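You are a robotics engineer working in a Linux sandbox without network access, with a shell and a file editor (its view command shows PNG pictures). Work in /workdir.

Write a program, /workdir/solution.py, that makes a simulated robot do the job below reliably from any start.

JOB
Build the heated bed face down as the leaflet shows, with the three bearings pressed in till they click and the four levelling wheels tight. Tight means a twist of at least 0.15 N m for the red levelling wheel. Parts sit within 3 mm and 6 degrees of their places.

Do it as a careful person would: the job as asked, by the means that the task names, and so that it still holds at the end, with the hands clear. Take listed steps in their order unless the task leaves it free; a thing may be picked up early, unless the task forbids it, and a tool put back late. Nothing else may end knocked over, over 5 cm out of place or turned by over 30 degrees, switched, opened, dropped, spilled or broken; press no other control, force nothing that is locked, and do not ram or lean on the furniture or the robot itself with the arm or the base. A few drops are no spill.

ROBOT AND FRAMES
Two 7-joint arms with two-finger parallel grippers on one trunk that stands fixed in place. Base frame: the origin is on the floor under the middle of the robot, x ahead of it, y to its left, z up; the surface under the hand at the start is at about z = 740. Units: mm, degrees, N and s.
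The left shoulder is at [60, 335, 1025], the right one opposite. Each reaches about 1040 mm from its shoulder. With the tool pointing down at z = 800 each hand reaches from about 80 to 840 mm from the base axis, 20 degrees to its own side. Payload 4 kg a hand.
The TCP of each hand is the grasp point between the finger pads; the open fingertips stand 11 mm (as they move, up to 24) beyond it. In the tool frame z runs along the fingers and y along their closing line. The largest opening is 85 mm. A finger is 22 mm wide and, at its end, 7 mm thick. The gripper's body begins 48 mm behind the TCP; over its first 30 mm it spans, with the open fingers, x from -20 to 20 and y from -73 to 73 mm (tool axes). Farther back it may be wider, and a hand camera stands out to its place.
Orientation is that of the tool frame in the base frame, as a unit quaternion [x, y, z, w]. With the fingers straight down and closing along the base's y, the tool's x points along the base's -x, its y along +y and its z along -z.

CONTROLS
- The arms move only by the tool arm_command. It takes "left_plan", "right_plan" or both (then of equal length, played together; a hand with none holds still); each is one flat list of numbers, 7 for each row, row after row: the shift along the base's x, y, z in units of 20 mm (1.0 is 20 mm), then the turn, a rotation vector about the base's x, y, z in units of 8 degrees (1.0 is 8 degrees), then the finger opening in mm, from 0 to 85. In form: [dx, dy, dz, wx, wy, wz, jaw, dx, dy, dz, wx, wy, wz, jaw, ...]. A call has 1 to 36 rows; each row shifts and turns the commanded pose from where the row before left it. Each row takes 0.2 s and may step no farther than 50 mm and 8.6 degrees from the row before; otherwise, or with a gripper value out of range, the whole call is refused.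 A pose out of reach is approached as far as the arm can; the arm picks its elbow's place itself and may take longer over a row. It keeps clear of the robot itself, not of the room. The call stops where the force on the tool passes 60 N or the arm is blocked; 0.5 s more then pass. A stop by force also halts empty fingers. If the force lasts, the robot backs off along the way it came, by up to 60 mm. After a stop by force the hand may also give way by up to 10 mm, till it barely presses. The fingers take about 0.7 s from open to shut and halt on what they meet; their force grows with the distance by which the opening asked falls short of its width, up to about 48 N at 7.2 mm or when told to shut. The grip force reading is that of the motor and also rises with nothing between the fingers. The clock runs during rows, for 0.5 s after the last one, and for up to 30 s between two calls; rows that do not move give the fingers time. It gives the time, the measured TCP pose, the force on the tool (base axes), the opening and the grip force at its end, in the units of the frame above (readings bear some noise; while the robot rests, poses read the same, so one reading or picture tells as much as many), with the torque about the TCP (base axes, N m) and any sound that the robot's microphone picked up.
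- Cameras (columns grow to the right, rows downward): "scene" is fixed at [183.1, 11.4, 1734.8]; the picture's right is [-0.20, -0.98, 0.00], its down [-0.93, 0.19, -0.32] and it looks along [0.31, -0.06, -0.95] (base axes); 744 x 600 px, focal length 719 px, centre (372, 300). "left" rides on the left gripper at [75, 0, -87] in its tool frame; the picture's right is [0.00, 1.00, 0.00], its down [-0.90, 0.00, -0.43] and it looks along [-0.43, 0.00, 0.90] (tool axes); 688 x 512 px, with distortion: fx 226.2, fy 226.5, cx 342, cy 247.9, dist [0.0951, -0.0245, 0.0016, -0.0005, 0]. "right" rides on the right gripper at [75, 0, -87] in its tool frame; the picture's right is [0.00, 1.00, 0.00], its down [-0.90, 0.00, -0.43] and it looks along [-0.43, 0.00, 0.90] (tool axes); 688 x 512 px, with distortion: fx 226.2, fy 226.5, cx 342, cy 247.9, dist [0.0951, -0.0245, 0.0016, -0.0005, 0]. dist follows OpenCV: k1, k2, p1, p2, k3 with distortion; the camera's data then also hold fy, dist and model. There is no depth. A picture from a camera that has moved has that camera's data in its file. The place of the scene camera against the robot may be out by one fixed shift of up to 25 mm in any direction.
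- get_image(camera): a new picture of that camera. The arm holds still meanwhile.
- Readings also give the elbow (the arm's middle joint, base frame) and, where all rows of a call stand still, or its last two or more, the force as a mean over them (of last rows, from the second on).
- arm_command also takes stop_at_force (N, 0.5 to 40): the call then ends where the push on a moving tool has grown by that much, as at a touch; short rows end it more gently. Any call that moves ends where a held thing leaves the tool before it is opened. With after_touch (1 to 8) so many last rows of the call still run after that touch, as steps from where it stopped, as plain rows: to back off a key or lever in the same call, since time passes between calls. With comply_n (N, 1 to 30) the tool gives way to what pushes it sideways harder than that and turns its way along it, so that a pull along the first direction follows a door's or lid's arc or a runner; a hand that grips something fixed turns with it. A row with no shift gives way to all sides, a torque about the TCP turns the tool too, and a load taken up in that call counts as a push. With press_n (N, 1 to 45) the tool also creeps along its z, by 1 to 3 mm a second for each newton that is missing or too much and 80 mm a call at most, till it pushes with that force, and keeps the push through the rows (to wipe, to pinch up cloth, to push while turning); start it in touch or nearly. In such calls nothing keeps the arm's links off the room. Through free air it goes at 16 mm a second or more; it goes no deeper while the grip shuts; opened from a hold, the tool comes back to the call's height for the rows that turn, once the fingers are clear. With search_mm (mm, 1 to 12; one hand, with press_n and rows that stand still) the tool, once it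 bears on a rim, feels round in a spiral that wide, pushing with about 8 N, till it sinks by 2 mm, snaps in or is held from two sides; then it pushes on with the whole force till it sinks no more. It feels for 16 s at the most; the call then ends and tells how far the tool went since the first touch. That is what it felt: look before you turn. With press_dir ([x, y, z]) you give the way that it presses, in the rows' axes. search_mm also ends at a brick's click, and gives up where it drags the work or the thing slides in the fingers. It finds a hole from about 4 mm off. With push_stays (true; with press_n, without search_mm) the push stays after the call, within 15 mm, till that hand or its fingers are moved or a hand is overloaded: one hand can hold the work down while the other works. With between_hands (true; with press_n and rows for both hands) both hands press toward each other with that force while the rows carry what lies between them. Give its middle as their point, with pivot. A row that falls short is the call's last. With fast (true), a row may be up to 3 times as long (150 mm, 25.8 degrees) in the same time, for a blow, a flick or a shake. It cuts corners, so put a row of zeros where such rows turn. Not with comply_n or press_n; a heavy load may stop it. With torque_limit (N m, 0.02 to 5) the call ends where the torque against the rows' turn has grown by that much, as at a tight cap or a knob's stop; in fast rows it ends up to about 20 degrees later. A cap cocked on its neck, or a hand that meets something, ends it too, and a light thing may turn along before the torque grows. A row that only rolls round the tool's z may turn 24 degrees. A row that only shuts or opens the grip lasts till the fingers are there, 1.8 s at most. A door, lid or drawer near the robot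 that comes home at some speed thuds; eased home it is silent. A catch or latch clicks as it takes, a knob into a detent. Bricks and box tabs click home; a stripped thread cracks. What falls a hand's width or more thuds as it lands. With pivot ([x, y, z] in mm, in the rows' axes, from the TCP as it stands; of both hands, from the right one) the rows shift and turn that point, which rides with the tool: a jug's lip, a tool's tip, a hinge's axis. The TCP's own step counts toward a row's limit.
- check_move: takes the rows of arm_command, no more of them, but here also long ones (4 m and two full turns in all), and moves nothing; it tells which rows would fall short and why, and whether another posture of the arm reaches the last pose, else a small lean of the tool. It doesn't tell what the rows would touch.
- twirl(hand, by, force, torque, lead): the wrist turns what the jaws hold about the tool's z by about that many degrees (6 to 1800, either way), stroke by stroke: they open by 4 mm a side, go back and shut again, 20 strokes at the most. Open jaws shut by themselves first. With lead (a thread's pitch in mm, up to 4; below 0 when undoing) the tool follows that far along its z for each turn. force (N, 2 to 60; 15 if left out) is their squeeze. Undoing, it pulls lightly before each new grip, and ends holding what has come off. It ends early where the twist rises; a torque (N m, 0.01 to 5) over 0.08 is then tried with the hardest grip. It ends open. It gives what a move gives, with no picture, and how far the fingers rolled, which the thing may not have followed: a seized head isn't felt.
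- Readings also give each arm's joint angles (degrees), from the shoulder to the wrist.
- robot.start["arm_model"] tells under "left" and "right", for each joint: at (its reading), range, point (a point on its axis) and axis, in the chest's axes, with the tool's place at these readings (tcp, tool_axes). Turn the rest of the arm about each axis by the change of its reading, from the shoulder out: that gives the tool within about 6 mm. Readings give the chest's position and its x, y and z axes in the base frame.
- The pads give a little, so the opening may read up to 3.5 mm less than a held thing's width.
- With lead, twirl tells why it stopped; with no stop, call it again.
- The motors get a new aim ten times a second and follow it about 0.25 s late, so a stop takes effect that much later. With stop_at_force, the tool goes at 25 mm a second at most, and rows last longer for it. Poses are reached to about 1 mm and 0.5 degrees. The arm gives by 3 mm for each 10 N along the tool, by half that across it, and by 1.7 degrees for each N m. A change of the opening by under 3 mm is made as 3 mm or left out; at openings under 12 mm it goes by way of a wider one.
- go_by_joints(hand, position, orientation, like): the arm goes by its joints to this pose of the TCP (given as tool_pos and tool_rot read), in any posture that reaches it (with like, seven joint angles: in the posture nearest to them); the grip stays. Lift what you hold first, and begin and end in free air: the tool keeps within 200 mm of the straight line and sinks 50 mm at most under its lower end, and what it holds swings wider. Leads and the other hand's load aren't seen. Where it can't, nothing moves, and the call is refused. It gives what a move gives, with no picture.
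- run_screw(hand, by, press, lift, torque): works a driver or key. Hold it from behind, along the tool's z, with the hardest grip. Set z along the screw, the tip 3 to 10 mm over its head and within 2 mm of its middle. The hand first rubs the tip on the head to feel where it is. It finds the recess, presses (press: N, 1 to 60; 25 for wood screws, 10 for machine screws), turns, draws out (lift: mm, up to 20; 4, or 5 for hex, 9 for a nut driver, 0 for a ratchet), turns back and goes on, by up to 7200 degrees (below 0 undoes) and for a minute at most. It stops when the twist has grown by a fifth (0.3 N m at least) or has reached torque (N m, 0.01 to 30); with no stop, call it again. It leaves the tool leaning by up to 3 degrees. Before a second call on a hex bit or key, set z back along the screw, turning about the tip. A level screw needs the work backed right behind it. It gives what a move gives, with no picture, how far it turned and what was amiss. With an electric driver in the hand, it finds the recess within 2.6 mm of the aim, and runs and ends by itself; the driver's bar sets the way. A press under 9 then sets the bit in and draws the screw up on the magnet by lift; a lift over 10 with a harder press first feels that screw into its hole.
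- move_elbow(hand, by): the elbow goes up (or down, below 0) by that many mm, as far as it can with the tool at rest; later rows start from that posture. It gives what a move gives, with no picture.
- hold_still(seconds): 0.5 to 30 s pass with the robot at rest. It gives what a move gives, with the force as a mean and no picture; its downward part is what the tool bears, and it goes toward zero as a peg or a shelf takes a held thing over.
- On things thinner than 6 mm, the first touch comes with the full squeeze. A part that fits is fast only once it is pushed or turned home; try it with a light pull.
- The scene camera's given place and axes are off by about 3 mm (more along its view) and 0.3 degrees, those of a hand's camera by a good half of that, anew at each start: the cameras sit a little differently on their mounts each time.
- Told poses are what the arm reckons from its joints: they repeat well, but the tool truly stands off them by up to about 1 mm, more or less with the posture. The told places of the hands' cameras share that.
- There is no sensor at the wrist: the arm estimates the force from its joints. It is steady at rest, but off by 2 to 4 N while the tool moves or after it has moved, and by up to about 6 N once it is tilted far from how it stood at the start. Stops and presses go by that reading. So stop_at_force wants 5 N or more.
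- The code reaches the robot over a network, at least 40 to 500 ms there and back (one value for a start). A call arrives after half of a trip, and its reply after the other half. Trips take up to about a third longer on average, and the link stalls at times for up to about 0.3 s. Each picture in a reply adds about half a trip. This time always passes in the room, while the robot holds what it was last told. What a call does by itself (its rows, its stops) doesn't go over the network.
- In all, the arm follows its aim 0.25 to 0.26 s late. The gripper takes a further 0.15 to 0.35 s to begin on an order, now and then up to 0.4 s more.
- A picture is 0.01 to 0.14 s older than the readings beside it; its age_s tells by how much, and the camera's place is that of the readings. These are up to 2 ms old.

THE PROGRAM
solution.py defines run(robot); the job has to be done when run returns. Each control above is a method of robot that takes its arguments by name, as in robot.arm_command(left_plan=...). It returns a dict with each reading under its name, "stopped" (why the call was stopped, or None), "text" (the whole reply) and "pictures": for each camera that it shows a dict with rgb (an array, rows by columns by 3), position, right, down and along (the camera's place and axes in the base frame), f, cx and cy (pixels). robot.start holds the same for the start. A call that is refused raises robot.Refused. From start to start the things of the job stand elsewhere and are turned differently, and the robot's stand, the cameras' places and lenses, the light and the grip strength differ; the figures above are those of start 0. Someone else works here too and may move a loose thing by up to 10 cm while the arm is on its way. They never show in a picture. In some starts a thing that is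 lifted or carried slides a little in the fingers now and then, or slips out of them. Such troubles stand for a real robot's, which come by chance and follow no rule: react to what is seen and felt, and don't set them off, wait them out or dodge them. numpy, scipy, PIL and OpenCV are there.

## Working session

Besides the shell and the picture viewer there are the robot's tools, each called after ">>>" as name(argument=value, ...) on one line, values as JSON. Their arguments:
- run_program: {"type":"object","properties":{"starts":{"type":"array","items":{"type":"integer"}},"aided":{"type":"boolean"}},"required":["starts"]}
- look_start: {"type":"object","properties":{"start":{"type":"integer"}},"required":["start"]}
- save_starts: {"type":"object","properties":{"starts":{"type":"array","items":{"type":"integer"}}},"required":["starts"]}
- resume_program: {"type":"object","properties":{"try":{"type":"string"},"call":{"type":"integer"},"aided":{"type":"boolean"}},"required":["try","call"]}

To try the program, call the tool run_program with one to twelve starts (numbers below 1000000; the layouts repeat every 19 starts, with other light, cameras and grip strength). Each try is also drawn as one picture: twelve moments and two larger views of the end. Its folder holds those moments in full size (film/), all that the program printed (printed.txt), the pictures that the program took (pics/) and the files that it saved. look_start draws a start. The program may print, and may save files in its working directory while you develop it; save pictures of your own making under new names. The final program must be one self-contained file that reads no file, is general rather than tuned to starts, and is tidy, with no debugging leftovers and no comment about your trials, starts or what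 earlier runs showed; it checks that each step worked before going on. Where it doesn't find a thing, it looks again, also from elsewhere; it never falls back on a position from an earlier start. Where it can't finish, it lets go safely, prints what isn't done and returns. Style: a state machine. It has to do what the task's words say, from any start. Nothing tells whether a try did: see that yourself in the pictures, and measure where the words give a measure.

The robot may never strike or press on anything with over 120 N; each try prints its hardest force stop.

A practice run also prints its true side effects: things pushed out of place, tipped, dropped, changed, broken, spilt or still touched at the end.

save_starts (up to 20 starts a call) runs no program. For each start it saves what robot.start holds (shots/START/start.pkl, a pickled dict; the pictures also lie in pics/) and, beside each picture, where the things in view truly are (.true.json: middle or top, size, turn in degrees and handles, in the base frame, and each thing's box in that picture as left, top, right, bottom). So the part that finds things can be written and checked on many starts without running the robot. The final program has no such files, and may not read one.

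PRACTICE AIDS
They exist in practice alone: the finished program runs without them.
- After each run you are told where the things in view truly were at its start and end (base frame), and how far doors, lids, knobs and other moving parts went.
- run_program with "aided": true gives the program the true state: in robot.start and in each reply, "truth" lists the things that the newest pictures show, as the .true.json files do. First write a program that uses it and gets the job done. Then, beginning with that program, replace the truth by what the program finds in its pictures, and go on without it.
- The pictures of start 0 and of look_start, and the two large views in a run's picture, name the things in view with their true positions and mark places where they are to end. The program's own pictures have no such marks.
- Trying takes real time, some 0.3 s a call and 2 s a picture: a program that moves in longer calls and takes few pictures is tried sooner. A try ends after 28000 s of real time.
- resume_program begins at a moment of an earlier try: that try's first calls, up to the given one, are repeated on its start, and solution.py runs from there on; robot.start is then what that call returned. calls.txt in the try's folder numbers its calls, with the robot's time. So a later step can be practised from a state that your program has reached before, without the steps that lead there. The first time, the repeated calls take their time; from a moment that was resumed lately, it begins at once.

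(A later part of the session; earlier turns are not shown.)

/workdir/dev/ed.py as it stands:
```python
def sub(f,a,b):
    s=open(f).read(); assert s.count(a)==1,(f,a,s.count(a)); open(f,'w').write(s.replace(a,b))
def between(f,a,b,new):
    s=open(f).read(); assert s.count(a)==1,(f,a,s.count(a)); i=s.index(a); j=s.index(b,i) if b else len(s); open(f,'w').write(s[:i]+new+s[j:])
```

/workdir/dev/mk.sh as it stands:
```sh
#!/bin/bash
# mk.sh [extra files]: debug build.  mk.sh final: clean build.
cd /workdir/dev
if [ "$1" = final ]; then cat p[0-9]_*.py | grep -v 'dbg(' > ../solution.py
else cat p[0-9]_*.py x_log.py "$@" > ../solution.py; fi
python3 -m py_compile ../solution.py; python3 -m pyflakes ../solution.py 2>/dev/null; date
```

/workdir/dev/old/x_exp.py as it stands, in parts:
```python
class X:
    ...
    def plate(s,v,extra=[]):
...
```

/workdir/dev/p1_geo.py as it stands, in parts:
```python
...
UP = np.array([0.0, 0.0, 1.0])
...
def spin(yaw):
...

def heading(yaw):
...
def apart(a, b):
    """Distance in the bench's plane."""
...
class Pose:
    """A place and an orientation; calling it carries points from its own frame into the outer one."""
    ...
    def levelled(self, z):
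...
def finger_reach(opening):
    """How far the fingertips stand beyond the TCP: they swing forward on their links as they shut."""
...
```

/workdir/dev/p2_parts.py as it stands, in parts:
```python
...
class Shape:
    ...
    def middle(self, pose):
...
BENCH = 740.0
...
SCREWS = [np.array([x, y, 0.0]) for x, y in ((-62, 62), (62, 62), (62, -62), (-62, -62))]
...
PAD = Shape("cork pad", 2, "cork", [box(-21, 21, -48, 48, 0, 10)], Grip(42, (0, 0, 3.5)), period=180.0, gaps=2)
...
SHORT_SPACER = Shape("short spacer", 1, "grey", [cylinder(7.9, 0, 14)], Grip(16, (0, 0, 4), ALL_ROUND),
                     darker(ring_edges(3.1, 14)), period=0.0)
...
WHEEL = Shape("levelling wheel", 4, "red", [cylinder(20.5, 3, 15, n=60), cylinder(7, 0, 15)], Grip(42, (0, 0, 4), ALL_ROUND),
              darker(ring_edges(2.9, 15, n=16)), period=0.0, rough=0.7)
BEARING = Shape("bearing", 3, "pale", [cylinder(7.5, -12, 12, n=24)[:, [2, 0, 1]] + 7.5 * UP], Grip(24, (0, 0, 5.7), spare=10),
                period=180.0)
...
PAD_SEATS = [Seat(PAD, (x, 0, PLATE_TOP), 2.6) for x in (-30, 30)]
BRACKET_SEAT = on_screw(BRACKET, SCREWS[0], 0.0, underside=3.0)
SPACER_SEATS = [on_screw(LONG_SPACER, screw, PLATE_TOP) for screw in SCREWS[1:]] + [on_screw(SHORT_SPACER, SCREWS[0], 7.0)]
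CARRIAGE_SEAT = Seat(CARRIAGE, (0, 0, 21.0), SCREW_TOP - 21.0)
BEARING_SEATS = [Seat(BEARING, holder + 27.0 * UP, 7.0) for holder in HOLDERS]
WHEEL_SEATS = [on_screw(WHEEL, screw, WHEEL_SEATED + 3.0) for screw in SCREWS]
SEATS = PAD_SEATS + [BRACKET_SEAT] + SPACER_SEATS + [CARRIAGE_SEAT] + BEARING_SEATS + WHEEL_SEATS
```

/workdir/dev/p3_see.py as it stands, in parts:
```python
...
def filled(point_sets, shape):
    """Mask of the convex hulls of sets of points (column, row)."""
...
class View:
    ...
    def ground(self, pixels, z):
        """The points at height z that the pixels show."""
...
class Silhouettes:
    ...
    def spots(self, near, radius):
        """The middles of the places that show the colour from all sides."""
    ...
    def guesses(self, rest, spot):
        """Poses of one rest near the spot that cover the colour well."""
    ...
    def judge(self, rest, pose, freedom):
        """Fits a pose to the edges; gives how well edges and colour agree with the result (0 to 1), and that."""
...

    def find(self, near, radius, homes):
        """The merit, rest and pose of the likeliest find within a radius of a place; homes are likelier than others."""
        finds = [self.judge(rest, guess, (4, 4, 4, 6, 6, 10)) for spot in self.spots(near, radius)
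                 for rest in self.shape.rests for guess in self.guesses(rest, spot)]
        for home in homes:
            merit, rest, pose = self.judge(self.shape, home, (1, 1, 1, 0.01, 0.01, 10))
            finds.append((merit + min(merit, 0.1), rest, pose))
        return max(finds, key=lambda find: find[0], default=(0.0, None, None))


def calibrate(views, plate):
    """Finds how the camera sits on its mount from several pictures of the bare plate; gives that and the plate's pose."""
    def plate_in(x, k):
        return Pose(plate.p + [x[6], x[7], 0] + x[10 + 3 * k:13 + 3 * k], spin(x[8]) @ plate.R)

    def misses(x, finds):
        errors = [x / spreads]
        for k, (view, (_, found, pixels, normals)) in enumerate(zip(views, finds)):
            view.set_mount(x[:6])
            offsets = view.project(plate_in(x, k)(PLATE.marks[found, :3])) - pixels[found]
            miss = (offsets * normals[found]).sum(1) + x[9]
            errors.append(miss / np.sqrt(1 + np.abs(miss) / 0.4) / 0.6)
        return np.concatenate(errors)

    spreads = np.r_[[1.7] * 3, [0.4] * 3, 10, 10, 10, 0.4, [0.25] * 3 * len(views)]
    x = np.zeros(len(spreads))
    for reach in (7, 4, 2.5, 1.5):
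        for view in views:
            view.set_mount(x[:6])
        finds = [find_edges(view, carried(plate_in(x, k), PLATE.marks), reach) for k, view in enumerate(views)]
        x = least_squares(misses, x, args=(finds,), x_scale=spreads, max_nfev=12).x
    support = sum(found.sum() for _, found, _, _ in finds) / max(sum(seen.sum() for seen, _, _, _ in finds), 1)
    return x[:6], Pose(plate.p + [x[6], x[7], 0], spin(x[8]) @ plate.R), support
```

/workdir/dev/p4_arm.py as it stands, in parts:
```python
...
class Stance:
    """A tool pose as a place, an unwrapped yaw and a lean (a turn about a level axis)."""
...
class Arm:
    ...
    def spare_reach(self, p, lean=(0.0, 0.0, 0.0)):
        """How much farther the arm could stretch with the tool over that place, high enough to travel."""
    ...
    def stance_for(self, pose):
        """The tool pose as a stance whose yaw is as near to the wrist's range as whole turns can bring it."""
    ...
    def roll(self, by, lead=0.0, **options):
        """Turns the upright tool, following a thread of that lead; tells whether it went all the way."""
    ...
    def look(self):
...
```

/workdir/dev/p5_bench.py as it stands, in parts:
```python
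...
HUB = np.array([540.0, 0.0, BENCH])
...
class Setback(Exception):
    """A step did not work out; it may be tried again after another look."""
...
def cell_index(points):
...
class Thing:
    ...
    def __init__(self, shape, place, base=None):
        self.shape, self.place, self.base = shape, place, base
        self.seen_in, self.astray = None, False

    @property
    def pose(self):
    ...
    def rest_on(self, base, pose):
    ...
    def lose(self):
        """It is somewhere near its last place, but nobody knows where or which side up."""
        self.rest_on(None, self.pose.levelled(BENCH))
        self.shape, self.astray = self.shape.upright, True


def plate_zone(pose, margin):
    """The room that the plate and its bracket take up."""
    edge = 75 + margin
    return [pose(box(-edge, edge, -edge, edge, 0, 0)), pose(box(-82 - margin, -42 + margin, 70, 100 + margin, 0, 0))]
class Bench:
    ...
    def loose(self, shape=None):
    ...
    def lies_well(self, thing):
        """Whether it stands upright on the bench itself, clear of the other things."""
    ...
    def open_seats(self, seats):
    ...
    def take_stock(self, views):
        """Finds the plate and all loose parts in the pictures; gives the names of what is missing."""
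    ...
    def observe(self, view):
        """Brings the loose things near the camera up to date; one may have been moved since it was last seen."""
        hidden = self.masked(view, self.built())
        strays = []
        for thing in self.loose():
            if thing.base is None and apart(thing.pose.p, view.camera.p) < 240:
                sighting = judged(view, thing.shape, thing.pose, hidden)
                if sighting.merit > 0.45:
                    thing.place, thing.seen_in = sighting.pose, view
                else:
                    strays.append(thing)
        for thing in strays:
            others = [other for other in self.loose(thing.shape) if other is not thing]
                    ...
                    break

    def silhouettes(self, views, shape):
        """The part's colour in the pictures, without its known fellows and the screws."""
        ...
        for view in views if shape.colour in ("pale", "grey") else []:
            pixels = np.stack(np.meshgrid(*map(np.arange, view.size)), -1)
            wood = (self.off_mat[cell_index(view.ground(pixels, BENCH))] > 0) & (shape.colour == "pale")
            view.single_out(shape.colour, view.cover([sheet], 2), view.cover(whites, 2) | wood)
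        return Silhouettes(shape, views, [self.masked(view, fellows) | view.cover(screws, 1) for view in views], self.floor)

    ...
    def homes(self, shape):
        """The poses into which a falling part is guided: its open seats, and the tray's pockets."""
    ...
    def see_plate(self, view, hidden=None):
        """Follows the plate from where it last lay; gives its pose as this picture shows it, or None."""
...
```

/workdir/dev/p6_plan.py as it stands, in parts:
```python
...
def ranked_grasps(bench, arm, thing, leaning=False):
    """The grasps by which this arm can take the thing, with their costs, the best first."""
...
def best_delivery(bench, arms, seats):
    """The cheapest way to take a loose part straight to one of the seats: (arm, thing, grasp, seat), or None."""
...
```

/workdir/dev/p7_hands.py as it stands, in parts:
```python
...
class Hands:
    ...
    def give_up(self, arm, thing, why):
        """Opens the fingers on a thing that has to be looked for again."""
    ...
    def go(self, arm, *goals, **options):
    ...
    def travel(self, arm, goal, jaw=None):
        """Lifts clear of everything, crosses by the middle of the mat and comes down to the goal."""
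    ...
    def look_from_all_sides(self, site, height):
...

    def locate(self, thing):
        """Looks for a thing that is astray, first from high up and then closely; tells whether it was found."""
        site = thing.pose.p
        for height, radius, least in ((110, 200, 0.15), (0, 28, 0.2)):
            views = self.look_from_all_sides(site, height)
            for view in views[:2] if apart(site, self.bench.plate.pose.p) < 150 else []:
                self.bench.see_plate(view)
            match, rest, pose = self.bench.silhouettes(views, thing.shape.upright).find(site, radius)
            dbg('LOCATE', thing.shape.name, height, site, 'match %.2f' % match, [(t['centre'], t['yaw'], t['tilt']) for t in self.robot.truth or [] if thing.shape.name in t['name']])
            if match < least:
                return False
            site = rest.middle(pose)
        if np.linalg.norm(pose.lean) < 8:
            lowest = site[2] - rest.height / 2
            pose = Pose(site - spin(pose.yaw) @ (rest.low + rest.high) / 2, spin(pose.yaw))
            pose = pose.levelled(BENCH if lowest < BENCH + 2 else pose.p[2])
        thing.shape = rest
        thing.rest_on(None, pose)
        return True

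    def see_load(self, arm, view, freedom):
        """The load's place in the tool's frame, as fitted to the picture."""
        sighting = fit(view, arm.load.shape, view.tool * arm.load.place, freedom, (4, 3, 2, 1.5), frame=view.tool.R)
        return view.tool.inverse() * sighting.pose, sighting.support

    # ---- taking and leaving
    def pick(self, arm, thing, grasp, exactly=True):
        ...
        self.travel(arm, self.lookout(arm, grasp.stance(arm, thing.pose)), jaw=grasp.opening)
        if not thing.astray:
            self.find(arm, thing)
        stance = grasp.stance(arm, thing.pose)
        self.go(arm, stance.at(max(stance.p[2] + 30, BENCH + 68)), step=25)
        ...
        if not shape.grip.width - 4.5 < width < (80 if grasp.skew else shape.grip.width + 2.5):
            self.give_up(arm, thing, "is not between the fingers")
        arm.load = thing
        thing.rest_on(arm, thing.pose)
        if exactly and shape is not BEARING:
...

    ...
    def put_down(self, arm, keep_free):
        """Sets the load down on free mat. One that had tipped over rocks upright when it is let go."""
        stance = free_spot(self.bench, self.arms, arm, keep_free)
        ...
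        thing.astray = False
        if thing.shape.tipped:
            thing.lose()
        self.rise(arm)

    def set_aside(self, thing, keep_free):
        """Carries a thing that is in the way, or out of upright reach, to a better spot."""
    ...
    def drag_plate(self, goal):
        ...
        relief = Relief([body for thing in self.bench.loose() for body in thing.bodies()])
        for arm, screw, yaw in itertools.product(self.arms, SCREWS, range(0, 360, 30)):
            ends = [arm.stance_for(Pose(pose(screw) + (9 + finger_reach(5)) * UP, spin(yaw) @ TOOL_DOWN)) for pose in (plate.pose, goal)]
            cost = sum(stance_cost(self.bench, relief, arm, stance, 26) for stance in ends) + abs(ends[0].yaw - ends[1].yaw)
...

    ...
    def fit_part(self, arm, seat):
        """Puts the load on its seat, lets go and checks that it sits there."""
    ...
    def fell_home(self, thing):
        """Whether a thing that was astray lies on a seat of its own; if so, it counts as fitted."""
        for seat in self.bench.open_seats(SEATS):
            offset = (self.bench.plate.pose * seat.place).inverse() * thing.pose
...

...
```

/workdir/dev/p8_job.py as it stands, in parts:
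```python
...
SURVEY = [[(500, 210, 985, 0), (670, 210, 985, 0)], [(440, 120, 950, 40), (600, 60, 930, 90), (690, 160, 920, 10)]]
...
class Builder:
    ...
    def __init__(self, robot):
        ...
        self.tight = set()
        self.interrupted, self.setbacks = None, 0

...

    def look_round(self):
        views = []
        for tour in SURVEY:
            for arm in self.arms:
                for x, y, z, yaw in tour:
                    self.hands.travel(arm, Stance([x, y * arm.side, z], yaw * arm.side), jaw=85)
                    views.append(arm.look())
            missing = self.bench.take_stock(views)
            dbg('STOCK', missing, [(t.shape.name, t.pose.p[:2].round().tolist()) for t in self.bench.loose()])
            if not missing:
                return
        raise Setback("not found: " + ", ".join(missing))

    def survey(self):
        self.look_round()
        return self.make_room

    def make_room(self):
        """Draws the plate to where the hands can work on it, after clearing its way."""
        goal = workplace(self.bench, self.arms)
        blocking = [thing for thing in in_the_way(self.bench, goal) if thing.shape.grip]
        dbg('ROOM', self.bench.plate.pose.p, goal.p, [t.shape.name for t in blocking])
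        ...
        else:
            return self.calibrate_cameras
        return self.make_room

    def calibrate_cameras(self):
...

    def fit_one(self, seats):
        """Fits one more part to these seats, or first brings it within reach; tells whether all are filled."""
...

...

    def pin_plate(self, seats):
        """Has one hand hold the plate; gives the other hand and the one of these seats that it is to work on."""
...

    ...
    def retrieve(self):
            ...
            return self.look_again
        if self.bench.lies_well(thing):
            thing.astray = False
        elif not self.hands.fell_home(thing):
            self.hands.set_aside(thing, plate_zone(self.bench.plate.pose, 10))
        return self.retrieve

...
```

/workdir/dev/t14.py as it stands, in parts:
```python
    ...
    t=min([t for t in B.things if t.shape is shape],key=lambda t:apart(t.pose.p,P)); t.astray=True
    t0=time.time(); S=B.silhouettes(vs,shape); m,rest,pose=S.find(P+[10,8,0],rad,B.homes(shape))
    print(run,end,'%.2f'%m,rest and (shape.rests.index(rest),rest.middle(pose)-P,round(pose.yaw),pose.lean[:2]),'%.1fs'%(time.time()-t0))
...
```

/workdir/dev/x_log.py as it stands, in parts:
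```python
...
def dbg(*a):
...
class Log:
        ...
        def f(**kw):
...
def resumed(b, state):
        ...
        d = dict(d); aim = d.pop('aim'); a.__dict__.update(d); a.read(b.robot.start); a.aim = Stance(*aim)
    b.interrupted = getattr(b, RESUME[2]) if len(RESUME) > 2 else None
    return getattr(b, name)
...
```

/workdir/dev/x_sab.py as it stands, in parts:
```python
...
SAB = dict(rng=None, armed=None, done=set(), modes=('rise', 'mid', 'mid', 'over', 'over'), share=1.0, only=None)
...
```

```bash
cd /workdir/dev; python3 - <<'E'
from ed import *
between('p3_see.py','    def find(self, near','def calibrate(','''    def finds(self, near, radius, homes):
        """The merit, rest and pose of each find within a radius of a place; its homes are likelier than other poses."""
        for spot in self.spots(near, radius):
            for rest in self.shape.rests:
                yield from (self.judge(rest, guess, (4, 4, 4, 6, 6, 10)) for guess in self.guesses(rest, spot))
        for home in homes:
            if apart(home.p, near) < radius:
                merit, rest, pose = self.judge(self.shape, home, (1, 1, 1, 0.01, 0.01, 10))
                yield merit + min(merit, 0.1), rest, pose


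''')
sub('p5_bench.py','''        self.seen_in, self.astray = None, False
''','''        self.seen_in, self.astray = None, False
        self.searches, self.missed_at = 0, []
''')
sub('p5_bench.py','''        self.shape, self.astray = self.shape.upright, True
''','''        self.shape, self.astray = self.shape.upright, True

    def odds(self, place):
        """How likely it is to lie there: near its last place, and not where it was sought in vain."""
        return np.exp(-apart(place, self.pose.p) / 400) * 0.6 ** sum(apart(place, missed) < 12 for missed in self.missed_at)
''')
between('p7_hands.py','    def locate(self','    def see_load(','''    def locate(self, thing):
        """Looks for a thing that is astray, first from high up and then closely; tells whether it was found."""
        shape = thing.shape.upright
        site = thing.pose.p + 120 * (thing.searches > 1) * heading(137 * thing.searches)
        for height, radius in ((110, 200), (0, 28)):
            views = self.look_from_all_sides(site, height)
            for view in views[:2] if apart(site, self.bench.plate.pose.p) < 150 else []:
                self.bench.see_plate(view)
            finds = self.bench.silhouettes(views, shape).finds(site, radius, self.bench.homes(shape))
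            finds = [(merit * thing.odds(pose.p), rest, pose) for merit, rest, pose in finds if merit > (0.15 if height else 0.2)]
            dbg('LOCATE', thing.shape.name, height, site, 'match %.2f' % max([f[0] for f in finds], default=0), [(t['centre'], t['yaw'], t['tilt']) for t in self.robot.truth or [] if thing.shape.name in t['name']])
            if not finds:
                thing.searches += 1
                thing.missed_at += [site] * (height == 0)
                return False
            _, rest, pose = max(finds, key=lambda find: find[0])
            site = rest.middle(pose)
        if np.linalg.norm(pose.lean) < 8:
            pose = Pose(site - spin(pose.yaw) @ (rest.low + rest.high) / 2, spin(pose.yaw))
            pose = pose.levelled(BENCH if site[2] - rest.height / 2 < BENCH + 2 else pose.p[2])
        thing.shape, thing.searches = rest, 0
        thing.rest_on(None, pose)
        return True

''')
sub('p7_hands.py','''        if not thing.astray:
            self.find(arm, thing)
''','''        if not thing.astray and (shape is not BEARING or thing.base):
            self.find(arm, thing)
''')
sub('p7_hands.py','''            self.give_up(arm, thing, "is not between the fingers")
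        arm.load = thing
''','''            thing.missed_at.append(thing.pose.p)
            self.give_up(arm, thing, "is not between the fingers")
        arm.load, thing.missed_at = thing, []
''')
sub('p7_hands.py','''        """Sets the load down on free mat. One that had tipped over rocks upright when it is let go."""''','''        """Sets the load down on free mat. One that had tipped over rocks upright when it is let go; a bearing may roll."""''')
sub('p7_hands.py','''        if thing.shape.tipped:
            thing.lose()
''','''        if thing.shape.tipped or thing.shape is BEARING:
            thing.lose()
''')
sub('p7_hands.py','''        """Whether a thing that was astray lies on a seat of its own; if so, it counts as fitted."""
        for seat in self.bench.open_seats(SEATS):''','''        """Whether a thing that was astray lies on a seat of its own; if so, it counts as fitted. A pad may ride on a rib."""
        for seat in self.bench.open_seats([seat for seat in SEATS if seat.shape is not PAD]):''')
sub('p5_bench.py','''            if thing.base is None and apart(thing.pose.p, view.camera.p) < 240:''','''            if thing.base is None and thing.shape is not BEARING and not thing.astray and apart(thing.pose.p, view.camera.p) < 240:''')
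between('p8_job.py','    def look_round(self','    def make_room(','''    def look_round(self):
        """Takes stock of the bench; gives the names of the things that are not seen standing there."""
        views = []
        for tour in SURVEY:
            for arm in self.arms:
                for x, y, z, yaw in tour:
                    self.hands.travel(arm, Stance([x, y * arm.side, z], yaw * arm.side), jaw=85)
                    views.append(arm.look())
            missing = self.bench.take_stock(views)
            dbg('STOCK', missing, [(t.shape.name, t.pose.p[:2].round().tolist()) for t in self.bench.loose()])
            if not missing:
                break
        return missing

    def survey(self):
        missing = self.look_round()
        if missing:
            raise Setback("not found: " + ", ".join(missing))
        return self.make_room

''')
sub('p8_job.py','''        else:
            return self.calibrate_cameras
''','''        else:
            return self.lay_pads if self.bench.fitted else self.calibrate_cameras
''')
between('p8_job.py','    def fit_one(self','    def pin_plate(','''    def fit_one(self, seats, then):
        """Fits one more part to these seats, or first brings it within reach; goes on when all are filled."""
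        seats = self.bench.open_seats(seats)
        if not seats:
            return then
        delivery = best_delivery(self.bench, self.arms, seats)
        if delivery:
            arm, thing, grasp, seat = delivery
            self.hands.pick(arm, thing, grasp)
            self.hands.fit_part(arm, seat)
        elif all(arm.spare_reach(self.bench.plate.pose(seats[0].place.p)) < 15 for arm in self.arms):
            return self.make_room
        else:
            thing = min(self.bench.loose(seats[0].shape), key=lambda thing: apart(thing.pose.p, HUB))
            self.hands.set_aside(thing, plate_zone(self.bench.plate.pose, 10))
        return self.interrupted

    def lay_pads(self):
        return self.fit_one(PAD_SEATS, then=self.hang_bracket)

    def hang_bracket(self):
        return self.fit_one([BRACKET_SEAT], then=self.stack_spacers)

    def stack_spacers(self):
        return self.fit_one(SPACER_SEATS, then=self.lower_carriage)

    def lower_carriage(self):
        return self.fit_one([CARRIAGE_SEAT], then=self.press_bearings)

    def press_bearings(self):
        return self.fit_one(BEARING_SEATS, then=self.start_wheels)

    def start_wheels(self):
        return self.fit_one(WHEEL_SEATS, then=self.clamp_bracket)

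''')
sub('p8_job.py','''        if self.bench.lies_well(thing):
            thing.astray = False
        elif not self.hands.fell_home(thing):
            self.hands.set_aside(thing, plate_zone(self.bench.plate.pose, 10))
''','''        if self.hands.fell_home(thing):
            return self.retrieve
        handy = thing.shape is BEARING and any(cost < 4 for arm in self.arms for cost, _ in ranked_grasps(self.bench, arm, thing))
        if handy or self.bench.lies_well(thing):
            thing.astray = False
        else:
            self.hands.set_aside(thing, plate_zone(self.bench.plate.pose, 10))
''')
sub('p7_hands.py','''            ends = [arm.stance_for(Pose(pose(screw) + (9 + finger_reach(5)) * UP,''','''            ends = [arm.stance_for(Pose(pose(screw) + (height + finger_reach(5)) * UP,''')
sub('p7_hands.py','''        for arm, screw, yaw in itertools.product(self.arms, SCREWS, range(0, 360, 30)):
''','''        height = 28 if self.bench.fitted else 9
        bare = [screw for screw, seat in zip(SCREWS, WHEEL_SEATS) if seat not in self.bench.fitted]
        for arm, screw, yaw in itertools.product(self.arms, bare, range(0, 360, 30)):
''')
E
sed -i 's/self.interrupted/self.step/g' p8_job.py; sed -i 's/b.interrupted/b.step/' x_log.py; grep -n "self.step" p8_job.py
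```

```text
20:        self.step, self.setbacks = None, 0
27:                self.step = state
115:        return self.step
198:            return self.step
```

```bash
cd /workdir/dev; python3 - <<'E'
from ed import *
sub('p5_bench.py','''            pixels = np.stack(np.meshgrid(*map(np.arange, view.size)), -1)
            wood = (self.off_mat[cell_index(view.ground(pixels, BENCH))] > 0) & (shape.colour == "pale")
''','''            cells = cell_index(view.ground(np.stack(np.meshgrid(*map(np.arange, view.size)), -1), BENCH))
            wood = (self.off_mat[cells] > 0) & ~self.mat[cells] & (shape.colour == "pale")
''')
E
sed -i 's/m,rest,pose=S.find(P+\[10,8,0\],rad,B.homes(shape))/m,rest,pose=max(S.finds(P+[10,8,0],rad,B.homes(shape)),key=lambda f:f[0])/' t14.py; python3 t14.py
cat > x_sab2.py <<'E'
MOST_SETBACKS = 16
SAB.update(modes=('rise', 'rise', 'mid', 'mid', 'over'), share=0.7, only=[SHORT_SPACER, BEARING, WHEEL])
E
bash mk.sh x_sab.py x_sab2.py
```

```text
020_start10 563 0.46 (0, array([-0.02, -2.3 , -0.2 ]), 104, array([0., 0.])) 1.2s
020_start10 571 0.41 (0, array([ 0.8 , -2.57,  0.08]), 99, array([0., 0.])) 0.8s
020_start13 505 0.53 (0, array([208.64,  -6.79,  -5.39]), 86, array([0., 0.])) 1.0s
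020_start7 415 0.18 (0, array([0.15, 0.88, 0.33]), -96, array([-0.,  0.])) 2.1s
020_start7 423 0.25 (0, array([-0.06,  0.41, -0.4 ]), -96, array([ 0., -0.])) 0.9s
020_start13 413 0.55 (0, array([ 1.5 , -1.08, -2.14]), 27, array([-0.54, -1.28])) 2.3s
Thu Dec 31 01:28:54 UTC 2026
```

```bash
cd /workdir/dev; python3 - <<'E'
from ed import *
sub('p5_bench.py','(self.off_mat[cells] > 0) & ~self.mat[cells] & (shape','(self.off_mat[cells] > 0) & (shape')
E
bash mk.sh x_sab.py x_sab2.py
```

```text
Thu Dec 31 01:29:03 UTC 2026
```

>>> run_program(starts=[14,15,16,18,0,6], aided=true)

```text
start 14: the program ran to its end; ended at 1394 s after 926 calls; force stops 0; side effects: none; picture: runs/021_start14/film.png
truly, at the start (base frame, mm): heated bed plate middle [627.0, -5.0, 759.0], turned -82.0 degrees; cork pad middle [782.0, -54.0, 745.0], turned -51.0 degrees; cork pad middle [831.0, -330.0, 745.0], turned 66.0 degrees; cable bracket middle [448.0, 36.0, 748.0], turned -158.0 degrees; short spacer middle [663.0, -118.0, 747.0], turned 144.0 degrees; long spacer middle [721.0, 107.0, 749.0], turned -149.0 degrees; long spacer middle [534.0, -167.0, 749.0], turned 171.0 degrees; long spacer middle [572.0, 124.0, 749.0], turned -147.0 degrees; bed carriage middle [700.0, 209.0, 751.0], turned 178.0 degrees; red levelling wheel middle [588.0, -156.0, 747.0], turned -175.0 degrees; red levelling wheel middle [490.0, -33.0, 747.0], turned 162.0 degrees; red levelling wheel middle [430.0, -222.0, 747.0], turned -170.0 degrees; red levelling wheel middle [511.0, -250.0, 747.0], turned 59.0 degrees; linear bearing middle [490.0, 246.0, 752.0], turned -86.0 degrees; linear bearing middle [494.0, 196.0, 752.0], turned -86.0 degrees; linear bearing middle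 [497.0, 146.0, 752.0], turned -86.0 degrees
truly, at the end (base frame, mm): heated bed plate middle [573.0, -8.0, 759.0], turned -95.0 degrees; cork pad middle [570.0, -37.0, 748.0], turned 85.0 degrees; cork pad middle [575.0, 22.0, 748.0], turned -94.0 degrees; cable bracket middle [656.0, 48.0, 749.0], turned -95.0 degrees; short spacer middle [640.0, 49.0, 754.0], turned -60.0 degrees; long spacer middle [630.0, -75.0, 752.0], turned -70.0 degrees; long spacer middle [506.0, -64.0, 752.0], turned -134.0 degrees; long spacer middle [516.0, 59.0, 752.0], turned -17.0 degrees; bed carriage middle [573.0, -7.0, 772.0], turned -94.0 degrees; red levelling wheel middle [506.0, -64.0, 773.0], turned -70.0 degrees; red levelling wheel middle [640.0, 49.0, 772.0], turned 70.0 degrees; red levelling wheel middle [516.0, 59.0, 772.0], turned 118.0 degrees; red levelling wheel middle [630.0, -74.0, 772.0], turned 54.0 degrees; linear bearing middle [601.0, 14.0, 775.0], turned 86.0 degrees; linear bearing middle [597.0, -32.0, 775.0], turned 86.0 degrees; linear bearing middle [547.0, -5.0, 775.0], turned -94.0 degrees
Setback: the short spacer slipped out of the fingers
Setback: the bearing does not find its seat
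Setback: the bearing slipped out of the fingers
Setback: the bearing slipped out of the fingers
Setback: the levelling wheel slipped out of the fingers
Setback: the levelling wheel slipped out of the fingers
The heated bed is built.

start 15: the program ran to its end; ended at 1109 s after 715 calls; force stops 0; side effects: none; picture: runs/021_start15/film.png
truly, at the start (base frame, mm): heated bed plate middle [666.0, 110.0, 759.0], turned 88.0 degrees; cork pad middle [704.0, -40.0, 745.0], turned -79.0 degrees; cork pad middle [700.0, -266.0, 745.0], turned -151.0 degrees; cable bracket middle [438.0, -10.0, 748.0], turned -168.0 degrees; short spacer middle [382.0, 195.0, 747.0], turned 76.0 degrees; long spacer middle [468.0, 75.0, 749.0], turned 127.0 degrees; long spacer middle [626.0, -87.0, 749.0], turned 35.0 degrees; long spacer middle [380.0, -74.0, 749.0], turned -156.0 degrees; bed carriage middle [603.0, 308.0, 751.0], turned -104.0 degrees; red levelling wheel middle [702.0, -131.0, 747.0], turned -92.0 degrees; red levelling wheel middle [399.0, -198.0, 747.0], turned -32.0 degrees; red levelling wheel middle [513.0, -6.0, 747.0], turned -139.0 degrees; red levelling wheel middle [539.0, -177.0, 747.0], turned -136.0 degrees; linear bearing middle [477.0, 296.0, 752.0], turned -90.0 degrees; linear bearing middle [477.0, 246.0, 752.0], turned -90.0 degrees; linear bearing middle [477.0, 196.0, 752.0], turned -90.0 degrees
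truly, at the end (base frame, mm): heated bed plate middle [602.0, 65.0, 759.0], turned 88.0 degrees; cork pad middle [604.0, 95.0, 748.0], turned -92.0 degrees; cork pad middle [601.0, 35.0, 748.0], turned 88.0 degrees; cable bracket middle [520.0, 7.0, 749.0], turned 87.0 degrees; short spacer middle [536.0, 6.0, 754.0], turned 28.0 degrees; long spacer middle [666.0, 125.0, 752.0], turned 37.0 degrees; long spacer middle [661.0, 1.0, 752.0], turned 18.0 degrees; long spacer middle [542.0, 129.0, 752.0], turned 156.0 degrees; bed carriage middle [569.0, -82.0, 751.0], turned 88.0 degrees; red levelling wheel middle [702.0, -131.0, 747.0], turned -92.0 degrees; red levelling wheel middle [399.0, -198.0, 747.0], turned -32.0 degrees; red levelling wheel middle [499.0, -89.0, 747.0], turned -132.0 degrees; red levelling wheel middle [539.0, -177.0, 747.0], turned -136.0 degrees; linear bearing middle [477.0, 296.0, 753.0], turned -90.0 degrees; linear bearing middle [552.0, 152.0, 749.0], turned 84.0 degrees; linear bearing middle [595.0, -83.0, 754.0], turned -92.0 degrees
Setback: the short spacer slipped out of the fingers
Setback: the bearing slipped out of the fingers
Setback: the bearing does not find its seat
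Setback: the bearing is not between the fingers
Setback: the bearing slipped out of the fingers
Setback: the bearing cannot be reached round
Setback: the bearing is not between the fingers
Setback: the bearing cannot be reached round
Setback: the bearing cannot be reached round
Setback: the bearing cannot be reached round
Setback: the bearing cannot be reached round
Setback: the bearing cannot be reached round
Setback: the bearing cannot be reached round
Setback: the bearing is not between the fingers
Setback: the bearing cannot be reached round
Setback: the bearing cannot be reached round
Setback: the bearing is not between the fingers
Not done: a bearing is not fitted; a bearing is not fitted; a bearing is not fitted; a levelling wheel is not fitted; a levelling wheel is not fitted; a levelling wheel is not fitted; a levelling wheel is not fitted; a wheel is not tight; a wheel is not tight; a wheel is not tight; a wheel is not tight

start 16: the program ran to its end; ended at 2354 s after 1511 calls; force stops 0; side effects: none; picture: runs/021_start16/film.png
truly, at the start (base frame, mm): heated bed plate middle [621.0, -6.0, 759.0], turned -88.0 degrees; cork pad middle [470.0, -7.0, 745.0], turned -103.0 degrees; cork pad middle [751.0, -238.0, 745.0], turned -158.0 degrees; cable bracket middle [451.0, 252.0, 748.0], turned -142.0 degrees; short spacer middle [604.0, -175.0, 747.0], turned 82.0 degrees; long spacer middle [773.0, 26.0, 749.0], turned -52.0 degrees; long spacer middle [461.0, 156.0, 749.0], turned 151.0 degrees; long spacer middle [671.0, -156.0, 749.0], turned -144.0 degrees; bed carriage middle [680.0, 183.0, 751.0], turned -18.0 degrees; red levelling wheel middle [460.0, -182.0, 747.0], turned 81.0 degrees; red levelling wheel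 middle [520.0, -297.0, 747.0], turned -50.0 degrees; red levelling wheel middle [437.0, -251.0, 747.0], turned 123.0 degrees; red levelling wheel middle [644.0, -245.0, 747.0], turned 0.0 degrees; linear bearing middle [547.0, 256.0, 752.0], turned -94.0 degrees; linear bearing middle [543.0, 206.0, 752.0], turned -94.0 degrees; linear bearing middle [540.0, 156.0, 752.0], turned -94.0 degrees
truly, at the end (base frame, mm): heated bed plate middle [588.0, 9.0, 759.0], turned -84.0 degrees; cork pad middle [584.0, 39.0, 748.0], turned 96.0 degrees; cork pad middle [591.0, -21.0, 748.0], turned -84.0 degrees; cable bracket middle [660.0, 78.0, 749.0], turned -84.0 degrees; long spacer middle [656.0, -46.0, 752.0], turned -60.0 degrees; long spacer middle [533.0, -59.0, 752.0], turned -145.0 degrees; long spacer middle [520.0, 65.0, 752.0], turned 27.0 degrees; bed carriage middle [587.0, 9.0, 772.0], turned -84.0 degrees; red levelling wheel middle [643.0, 77.0, 772.0], turned -138.0 degrees; red levelling wheel middle [520.0, 65.0, 772.0], turned 175.0 degrees; red levelling wheel middle [532.0, -59.0, 773.0], turned 170.0 degrees; red levelling wheel middle [656.0, -46.0, 772.0], turned -36.0 degrees; linear bearing middle [615.0, -12.0, 775.0], turned 96.0 degrees; linear bearing middle [611.0, 34.0, 775.0], turned -85.0 degrees; linear bearing middle [561.0, 6.0, 775.0], turned -84.0 degrees; lane divider middle [550.0, -432.0, 773.0], turned -90.0 degrees
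Setback: the short spacer slipped out of the fingers
Setback: the bearing slipped out of the fingers
Setback: the bearing does not find its seat
Setback: the bearing does not find its seat
Setback: the bearing does not find its seat
Setback: the bearing does not find its seat
Setback: the bearing does not find its seat
Setback: the bearing slipped out of the fingers
Setback: the levelling wheel slipped out of the fingers
Setback: the levelling wheel slipped out of the fingers
The heated bed is built.

start 18: the program ran to its end; ended at 1292 s after 742 calls; force stops 0; side effects: pb bearing2 is still touched; picture: runs/021_start18/film.png
truly, at the start (base frame, mm): heated bed plate middle [678.0, 45.0, 759.0], turned -85.0 degrees; cork pad middle [632.0, -134.0, 745.0], turned -109.0 degrees; cork pad middle [795.0, -231.0, 745.0], turned 139.0 degrees; cable bracket middle [430.0, -211.0, 748.0], turned -149.0 degrees; short spacer middle [643.0, 157.0, 747.0], turned 78.0 degrees; long spacer middle [472.0, -286.0, 749.0], turned -55.0 degrees; long spacer middle [496.0, -73.0, 749.0], turned -56.0 degrees; long spacer middle [535.0, 237.0, 749.0], turned 4.0 degrees; bed carriage middle [697.0, 311.0, 751.0], turned -24.0 degrees; red levelling wheel middle [540.0, -199.0, 747.0], turned 78.0 degrees; red levelling wheel middle [656.0, -253.0, 747.0], turned -48.0 degrees; red levelling wheel middle [555.0, -47.0, 747.0], turned 99.0 degrees; red levelling wheel middle [480.0, 63.0, 747.0], turned 83.0 degrees; linear bearing middle [483.0, 246.0, 752.0], turned -107.0 degrees; linear bearing middle [468.0, 198.0, 752.0], turned -107.0 degrees; linear bearing middle [453.0, 150.0, 752.0], turned -107.0 degrees
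truly, at the end (base frame, mm): heated bed plate middle [570.0, 43.0, 759.0], turned -102.0 degrees; cork pad middle [577.0, 73.0, 748.0], turned -102.0 degrees; cork pad middle [565.0, 14.0, 748.0], turned -102.0 degrees; cable bracket middle [660.0, 89.0, 749.0], turned -101.0 degrees; short spacer middle [644.0, 91.0, 754.0], turned 39.0 degrees; long spacer middle [618.0, -30.0, 752.0], turned -7.0 degrees; long spacer middle [497.0, -6.0, 752.0], turned -6.0 degrees; long spacer middle [522.0, 116.0, 752.0], turned -52.0 degrees; bed carriage middle [570.0, 43.0, 772.0], turned -102.0 degrees; red levelling wheel middle [540.0, -199.0, 747.0], turned 78.0 degrees; red levelling wheel middle [656.0, -253.0, 747.0], turned -48.0 degrees; red levelling wheel middle [541.0, -107.0, 747.0], turned 104.0 degrees; red levelling wheel middle [415.0, -1.0, 747.0], turned 85.0 degrees; linear bearing middle [544.0, 48.0, 774.0], turned -102.0 degrees; linear bearing middle [444.0, 71.0, 747.0], turned -90.0 degrees; linear bearing middle [400.0, 419.0, 1038.0], turned 121.0 degrees
truly, parts that move: way bar (green end pushed in: it drives in; red: o slides from -5 (shut) to 5 (open) mm: 5 at the start, 5 to 5 on the way, 5 at the end
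Setback: the bearing slipped out of the fingers
Setback: the bearing slipped out of the fingers
Setback: the bearing slipped out of the fingers
Setback: the bearing is not between the fingers
Setback: the bearing is not between the fingers
Setback: the bearing is not between the fingers
Setback: the bearing is not between the fingers
Setback: the bearing does not find its seat
Setback: the left arm was stopped on its way
Setback: the left arm was stopped on its way
Setback: the left arm was stopped on its way
Setback: the left arm was stopped on its way
Setback: the left arm was stopped on its way
Setback: the left arm was stopped on its way
Setback: the left arm was stopped on its way
While withdrawing: the left arm was stopped on its way
Not done: a bearing is not fitted; a bearing is not fitted; a bearing is not fitted; a levelling wheel is not fitted; a levelling wheel is not fitted; a levelling wheel is not fitted; a levelling wheel is not fitted; a wheel is not tight; a wheel is not tight; a wheel is not tight; a wheel is not tight

start 0: the program ran to its end; ended at 3179 s after 1742 calls; force stops 0; side effects: none; picture: runs/021_start0/film.png
truly, at the start (base frame, mm): heated bed plate middle [632.0, 15.0, 759.0], turned -112.0 degrees; cork pad middle [570.0, -242.0, 745.0], turned 49.0 degrees; cork pad middle [805.0, -268.0, 745.0], turned 143.0 degrees; cable bracket middle [499.0, -70.0, 748.0], turned 171.0 degrees; short spacer middle [453.0, -9.0, 747.0], turned -177.0 degrees; long spacer middle [664.0, -142.0, 749.0], turned -121.0 degrees; long spacer middle [364.0, -247.0, 749.0], turned 2.0 degrees; long spacer middle [612.0, -109.0, 749.0], turned 61.0 degrees; bed carriage middle [606.0, 207.0, 751.0], turned 88.0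 degrees; red levelling wheel middle [409.0, -84.0, 747.0], turned 78.0 degrees; red levelling wheel middle [475.0, -330.0, 747.0], turned 110.0 degrees; red levelling wheel middle [683.0, -407.0, 747.0], turned -4.0 degrees; red levelling wheel middle [425.0, -190.0, 747.0], turned 56.0 degrees; linear bearing middle [477.0, 226.0, 752.0], turned -98.0 degrees; linear bearing middle [470.0, 177.0, 752.0], turned -98.0 degrees; linear bearing middle [463.0, 127.0, 752.0], turned -98.0 degrees
truly, at the end (base frame, mm): heated bed plate middle [576.0, -55.0, 759.0], turned -142.0 degrees; cork pad middle [600.0, -35.0, 748.0], turned -142.0 degrees; cork pad middle [553.0, -71.0, 748.0], turned -142.0 degrees; cable bracket middle [673.0, -78.0, 749.0], turned -141.0 degrees; short spacer middle [663.0, -66.0, 754.0], turned -18.0 degrees; long spacer middle [489.0, -44.0, 752.0], turned 83.0 degrees; long spacer middle [587.0, 33.0, 752.0], turned -94.0 degrees; long spacer middle [566.0, -143.0, 752.0], turned 135.0 degrees; bed carriage middle [576.0, -55.0, 772.0], turned -142.0 degrees; red levelling wheel middle [489.0, -45.0, 773.0], turned -8.0 degrees; red levelling wheel middle [663.0, -65.0, 772.0], turned -158.0 degrees; red levelling wheel middle [566.0, -142.0, 772.0], turned -54.0 degrees; red levelling wheel middle [586.0, 32.0, 772.0], turned 3.0 degrees; linear bearing middle [574.0, -90.0, 775.0], turned -142.0 degrees; linear bearing middle [610.0, -61.0, 775.0], turned -142.0 degrees; linear bearing middle [560.0, -35.0, 775.0], turned -142.0 degrees
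Setback: the short spacer slipped out of the fingers
Setback: the bearing slipped out of the fingers
Setback: the levelling wheel slipped out of the fingers
Setback: the levelling wheel slipped out of the fingers
Setback: the levelling wheel slipped out of the fingers
Setback: the levelling wheel slipped out of the fingers
Setback: the wheel does not come tight
Setback: the wheel does not come tight
Setback: the wheel does not come tight
Setback: the wheel does not come tight
Setback: the wheel does not come tight
Setback: the wheel does not come tight
Setback: the wheel does not come tight
Setback: the wheel does not come tight
Setback: the wheel does not come tight
Setback: the wheel does not come tight
Setback: the wheel does not come tight
Not done: a wheel is not tight

start 6: the program ran to its end; ended at 1566 s after 1201 calls; force stops 0; side effects: none; picture: runs/021_start6/film.png
truly, at the start (base frame, mm): heated bed plate middle [567.0, 32.0, 759.0], turned -93.0 degrees; cork pad middle [699.0, -62.0, 745.0], turned 161.0 degrees; cork pad middle [758.0, -237.0, 745.0], turned 2.0 degrees; cable bracket middle [390.0, 255.0, 748.0], turned 170.0 degrees; short spacer middle [438.0, 88.0, 747.0], turned -180.0 degrees; long spacer middle [478.0, -224.0, 749.0], turned -161.0 degrees; long spacer middle [762.0, -3.0, 749.0], turned -79.0 degrees; long spacer middle [391.0, -32.0, 749.0], turned 92.0 degrees; bed carriage middle [678.0, 217.0, 751.0], turned 170.0 degrees; red levelling wheel middle [536.0, -275.0, 747.0], turned 6.0 degrees; red levelling wheel middle [563.0, -128.0, 747.0], turned 47.0 degrees; red levelling wheel middle [483.0, -154.0, 747.0], turned -158.0 degrees; red levelling wheel middle [388.0, 16.0, 747.0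], turned 97.0 degrees; linear bearing middle [455.0, 253.0, 752.0], turned -84.0 degrees; linear bearing middle [460.0, 203.0, 752.0], turned -84.0 degrees; linear bearing middle [465.0, 153.0, 752.0], turned -84.0 degrees
truly, at the end (base frame, mm): heated bed plate middle [587.0, 34.0, 759.0], turned -94.0 degrees; cork pad middle [588.0, 63.0, 748.0], turned 86.0 degrees; cork pad middle [584.0, 4.0, 748.0], turned -94.0 degrees; cable bracket middle [670.0, 89.0, 749.0], turned -94.0 degrees; long spacer middle [520.0, -24.0, 752.0], turned 106.0 degrees; long spacer middle [644.0, -33.0, 752.0], turned -83.0 degrees; bed carriage middle [586.0, 34.0, 772.0], turned -94.0 degrees; red levelling wheel middle [644.0, -33.0, 772.0], turned 18.0 degrees; red levelling wheel middle [520.0, -23.0, 773.0], turned -34.0 degrees; red levelling wheel middle [653.0, 91.0, 772.0], turned 47.0 degrees; red levelling wheel middle [530.0, 100.0, 772.0], turned 28.0 degrees; linear bearing middle [614.0, 55.0, 775.0], turned 85.0 degrees; linear bearing middle [610.0, 9.0, 775.0], turned 86.0 degrees; linear bearing middle [560.0, 36.0, 775.0], turned -94.0 degrees; cross screwdriver middle [604.0, 467.0, 841.0], turned 0.0 degrees; lane divider middle [500.0, -418.0, 773.0], turned -90.0 degrees
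Setback: the short spacer slipped out of the fingers
Setback: the bearing does not find its seat
Setback: the bearing does not find its seat
Setback: the bearing does not find its seat
Setback: the bearing does not find its seat
Setback: the bearing slipped out of the fingers
Setback: the levelling wheel slipped out of the fingers
Setback: the levelling wheel slipped out of the fingers
Setback: the levelling wheel slipped out of the fingers
Setback: the levelling wheel slipped out of the fingers
The heated bed is built.
```

```bash
cd /workdir/runs; awk '/== press_bearings/{f=1} /== start_wheels/{f=0} f' 021_start6/dbg.txt | grep -v "rest \|look\|plate \[" | cut -c1-190 | head -42
```

```text
== press_bearings call 209 t=331.6
PICK bearing left [463.16 153.28 744.5 ] grasp 90 0 0 0
  found bearing [463.49 153.25 744.5 ] shift [ 0.33 -0.03 -0.  ] yaw 95.7
  bearing held [ 1.02 -0.55 29.13] 0.1320754716981132
FIT bearing [  0. -26.  27.] left
  slide [-0.   -0.   -2.38] sup 0.89 TAKEN
  carriage [-0.59  0.51 21.18] 0.00044655053545739065 0.7136363636363636 471
  probe [0. 0.] miss [ 0.14 -0.2 ] [-0.16 -0.4 ] left 2.86 of 7.0 F [-1.3 -0.9  4.9]
  slide [ 0.    0.   -1.53] sup 0.76 TAKEN
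  carriage [-0.62  0.55 21.17] -0.01269479174104049 0.68 442
  probe [0. 0.] miss [-0.2   0.08] [-0.1  -0.42] left 4.57 of 7.0 F [-2.3  0.5  6.6]
  slide [-0.   -0.   -0.15] sup 0.17 
  carriage [-0.46  0.55 21.03] -0.008981420321504174 0.5856697819314641 376
  #235 t=356.9 arm_command {'stop_at_force': 6} l [541.6, 32.3, 796.8] F [-0.3, -0.8, -0.9] T [0.17, 0.13, 0.1] w 24.1 | stopped in row 4 (left hand): the force on the tool changed by as muc
  probe [0.8 0. ] miss [-0.23 -0.28] [ 0.07 -0.28] left 4.87 of 7.0 F [-0.3 -0.8 -0.9]
  slide [-0.   -0.   -1.15] sup 0.50 
  carriage [-0.21  0.66 21.16] 0.013024288485809166 0.7332317073170732 481
  probe [-0.8  0. ] miss [-0.1   0.81] [0.   0.61] left 4.57 of 7.0 F [-3.1 -0.5  5.7]
  slide [ 0.   0.  -2.2] sup 0.58 TAKEN
  carriage [-0.5   0.66 21.05] -0.05058889616503848 0.664576802507837 424
  #245 t=365.5 arm_command {'stop_at_force': 6} l [542.6, 32.9, 796.6] F [-0.8, -0.5, -0.5] T [-0.04, -0.02, 0.21] w 24.1 | stopped in row 6 (left hand): the force on the tool changed by as 
  probe [0.4  0.69] miss [ 0.83 -0.35] [0.53 0.45] left 6.67 of 7.0 F [-0.8 -0.5 -0.5]
  slide [-0.   -0.   -0.93] sup 0.51 
  carriage [-0.48  0.64 21.08] -0.014003842762491558 0.6526479750778816 419
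  #252 t=371.7 arm_command {'stop_at_force': 6} l [543.0, 32.3, 796.7] F [-1.1, -1.2, -0.1] T [0.12, -0.03, 0.09] w 24.1 | stopped in row 6 (left hand): the force on the tool changed by as m
  probe [-0.4  -0.69] miss [0.03 0.51] [-0.17  0.11] left 6.66 of 7.0 F [-1.1 -1.2 -0.1]
  slide [0.   0.   0.01] sup 0.45 
  carriage [-0.48  0.66 21.06] -0.06203089313635246 0.6413043478260869 413
  #259 t=377.8 arm_command {'stop_at_force': 6} l [543.7, 32.7, 796.7] F [-0.9, -0.4, 0.5] T [0.15, 0.05, 0.21] w 24.1 | stopped in row 6 (left hand): the force on the tool changed by as muc
  probe [-0.4   0.69] miss [0.3  0.27] [0.4  0.37] left 6.55 of 7.0 F [-0.9 -0.4  0.5]
  slide [0.   0.   0.73] sup 0.75 
  carriage [-0.52  0.62 21.12] -0.012696044000733764 0.7262830482115086 467
  #263 t=381.5 arm_command {'stop_at_force': 6} l [543.7, 32.4, 796.7] F [-0.5, -0.6, 0.3] T [0.35, 0.04, 0.23] w 24.1 | stopped in row 6 (left hand): the force on the tool changed by as muc
  probe [ 0.4  -0.69] miss [-0.93 -0.53] [-0.83 -0.53] left 6.42 of 7.0 F [-0.5 -0.6  0.3]
  slide [0.   0.   0.29] sup 0.50 
  carriage [-0.46  0.55 21.16] 0.03232293738477665 0.7009345794392523 450
  #270 t=386.9 arm_command {'stop_at_force': 6} l [543.6, 29.8, 800.1] F [-1.1, -0.7, 1.4] T [0.03, 0.06, 0.23] w 24.1 | stopped in row 4 (left hand): the force on the tool changed by as muc
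  probe [1.6 0. ] miss [-0.15 -1.95] [-0.85 -2.95] left 9.88 of 7.0 F [-1.1 -0.7  1.4]
  slide [0.   0.   1.04] sup 0.77 
  carriage [-0.42  0.52 21.11] 0.07125566654673321 0.7427258805513017 485
  #276 t=391.3 arm_command {'stop_at_force': 6} l [544.6, 34.4, 800.0] F [-0.2, -2.8, 1.3] T [0.21, -0.1, 0.29] w 24.1 | stopped in row 3 (left hand): the force on the tool changed by as muc
  probe [-1.6  0. ] miss [0.32 1.68] [0.12 1.88] left 10.04 of 7.0 F [-0.2 -2.8  1.3]
```

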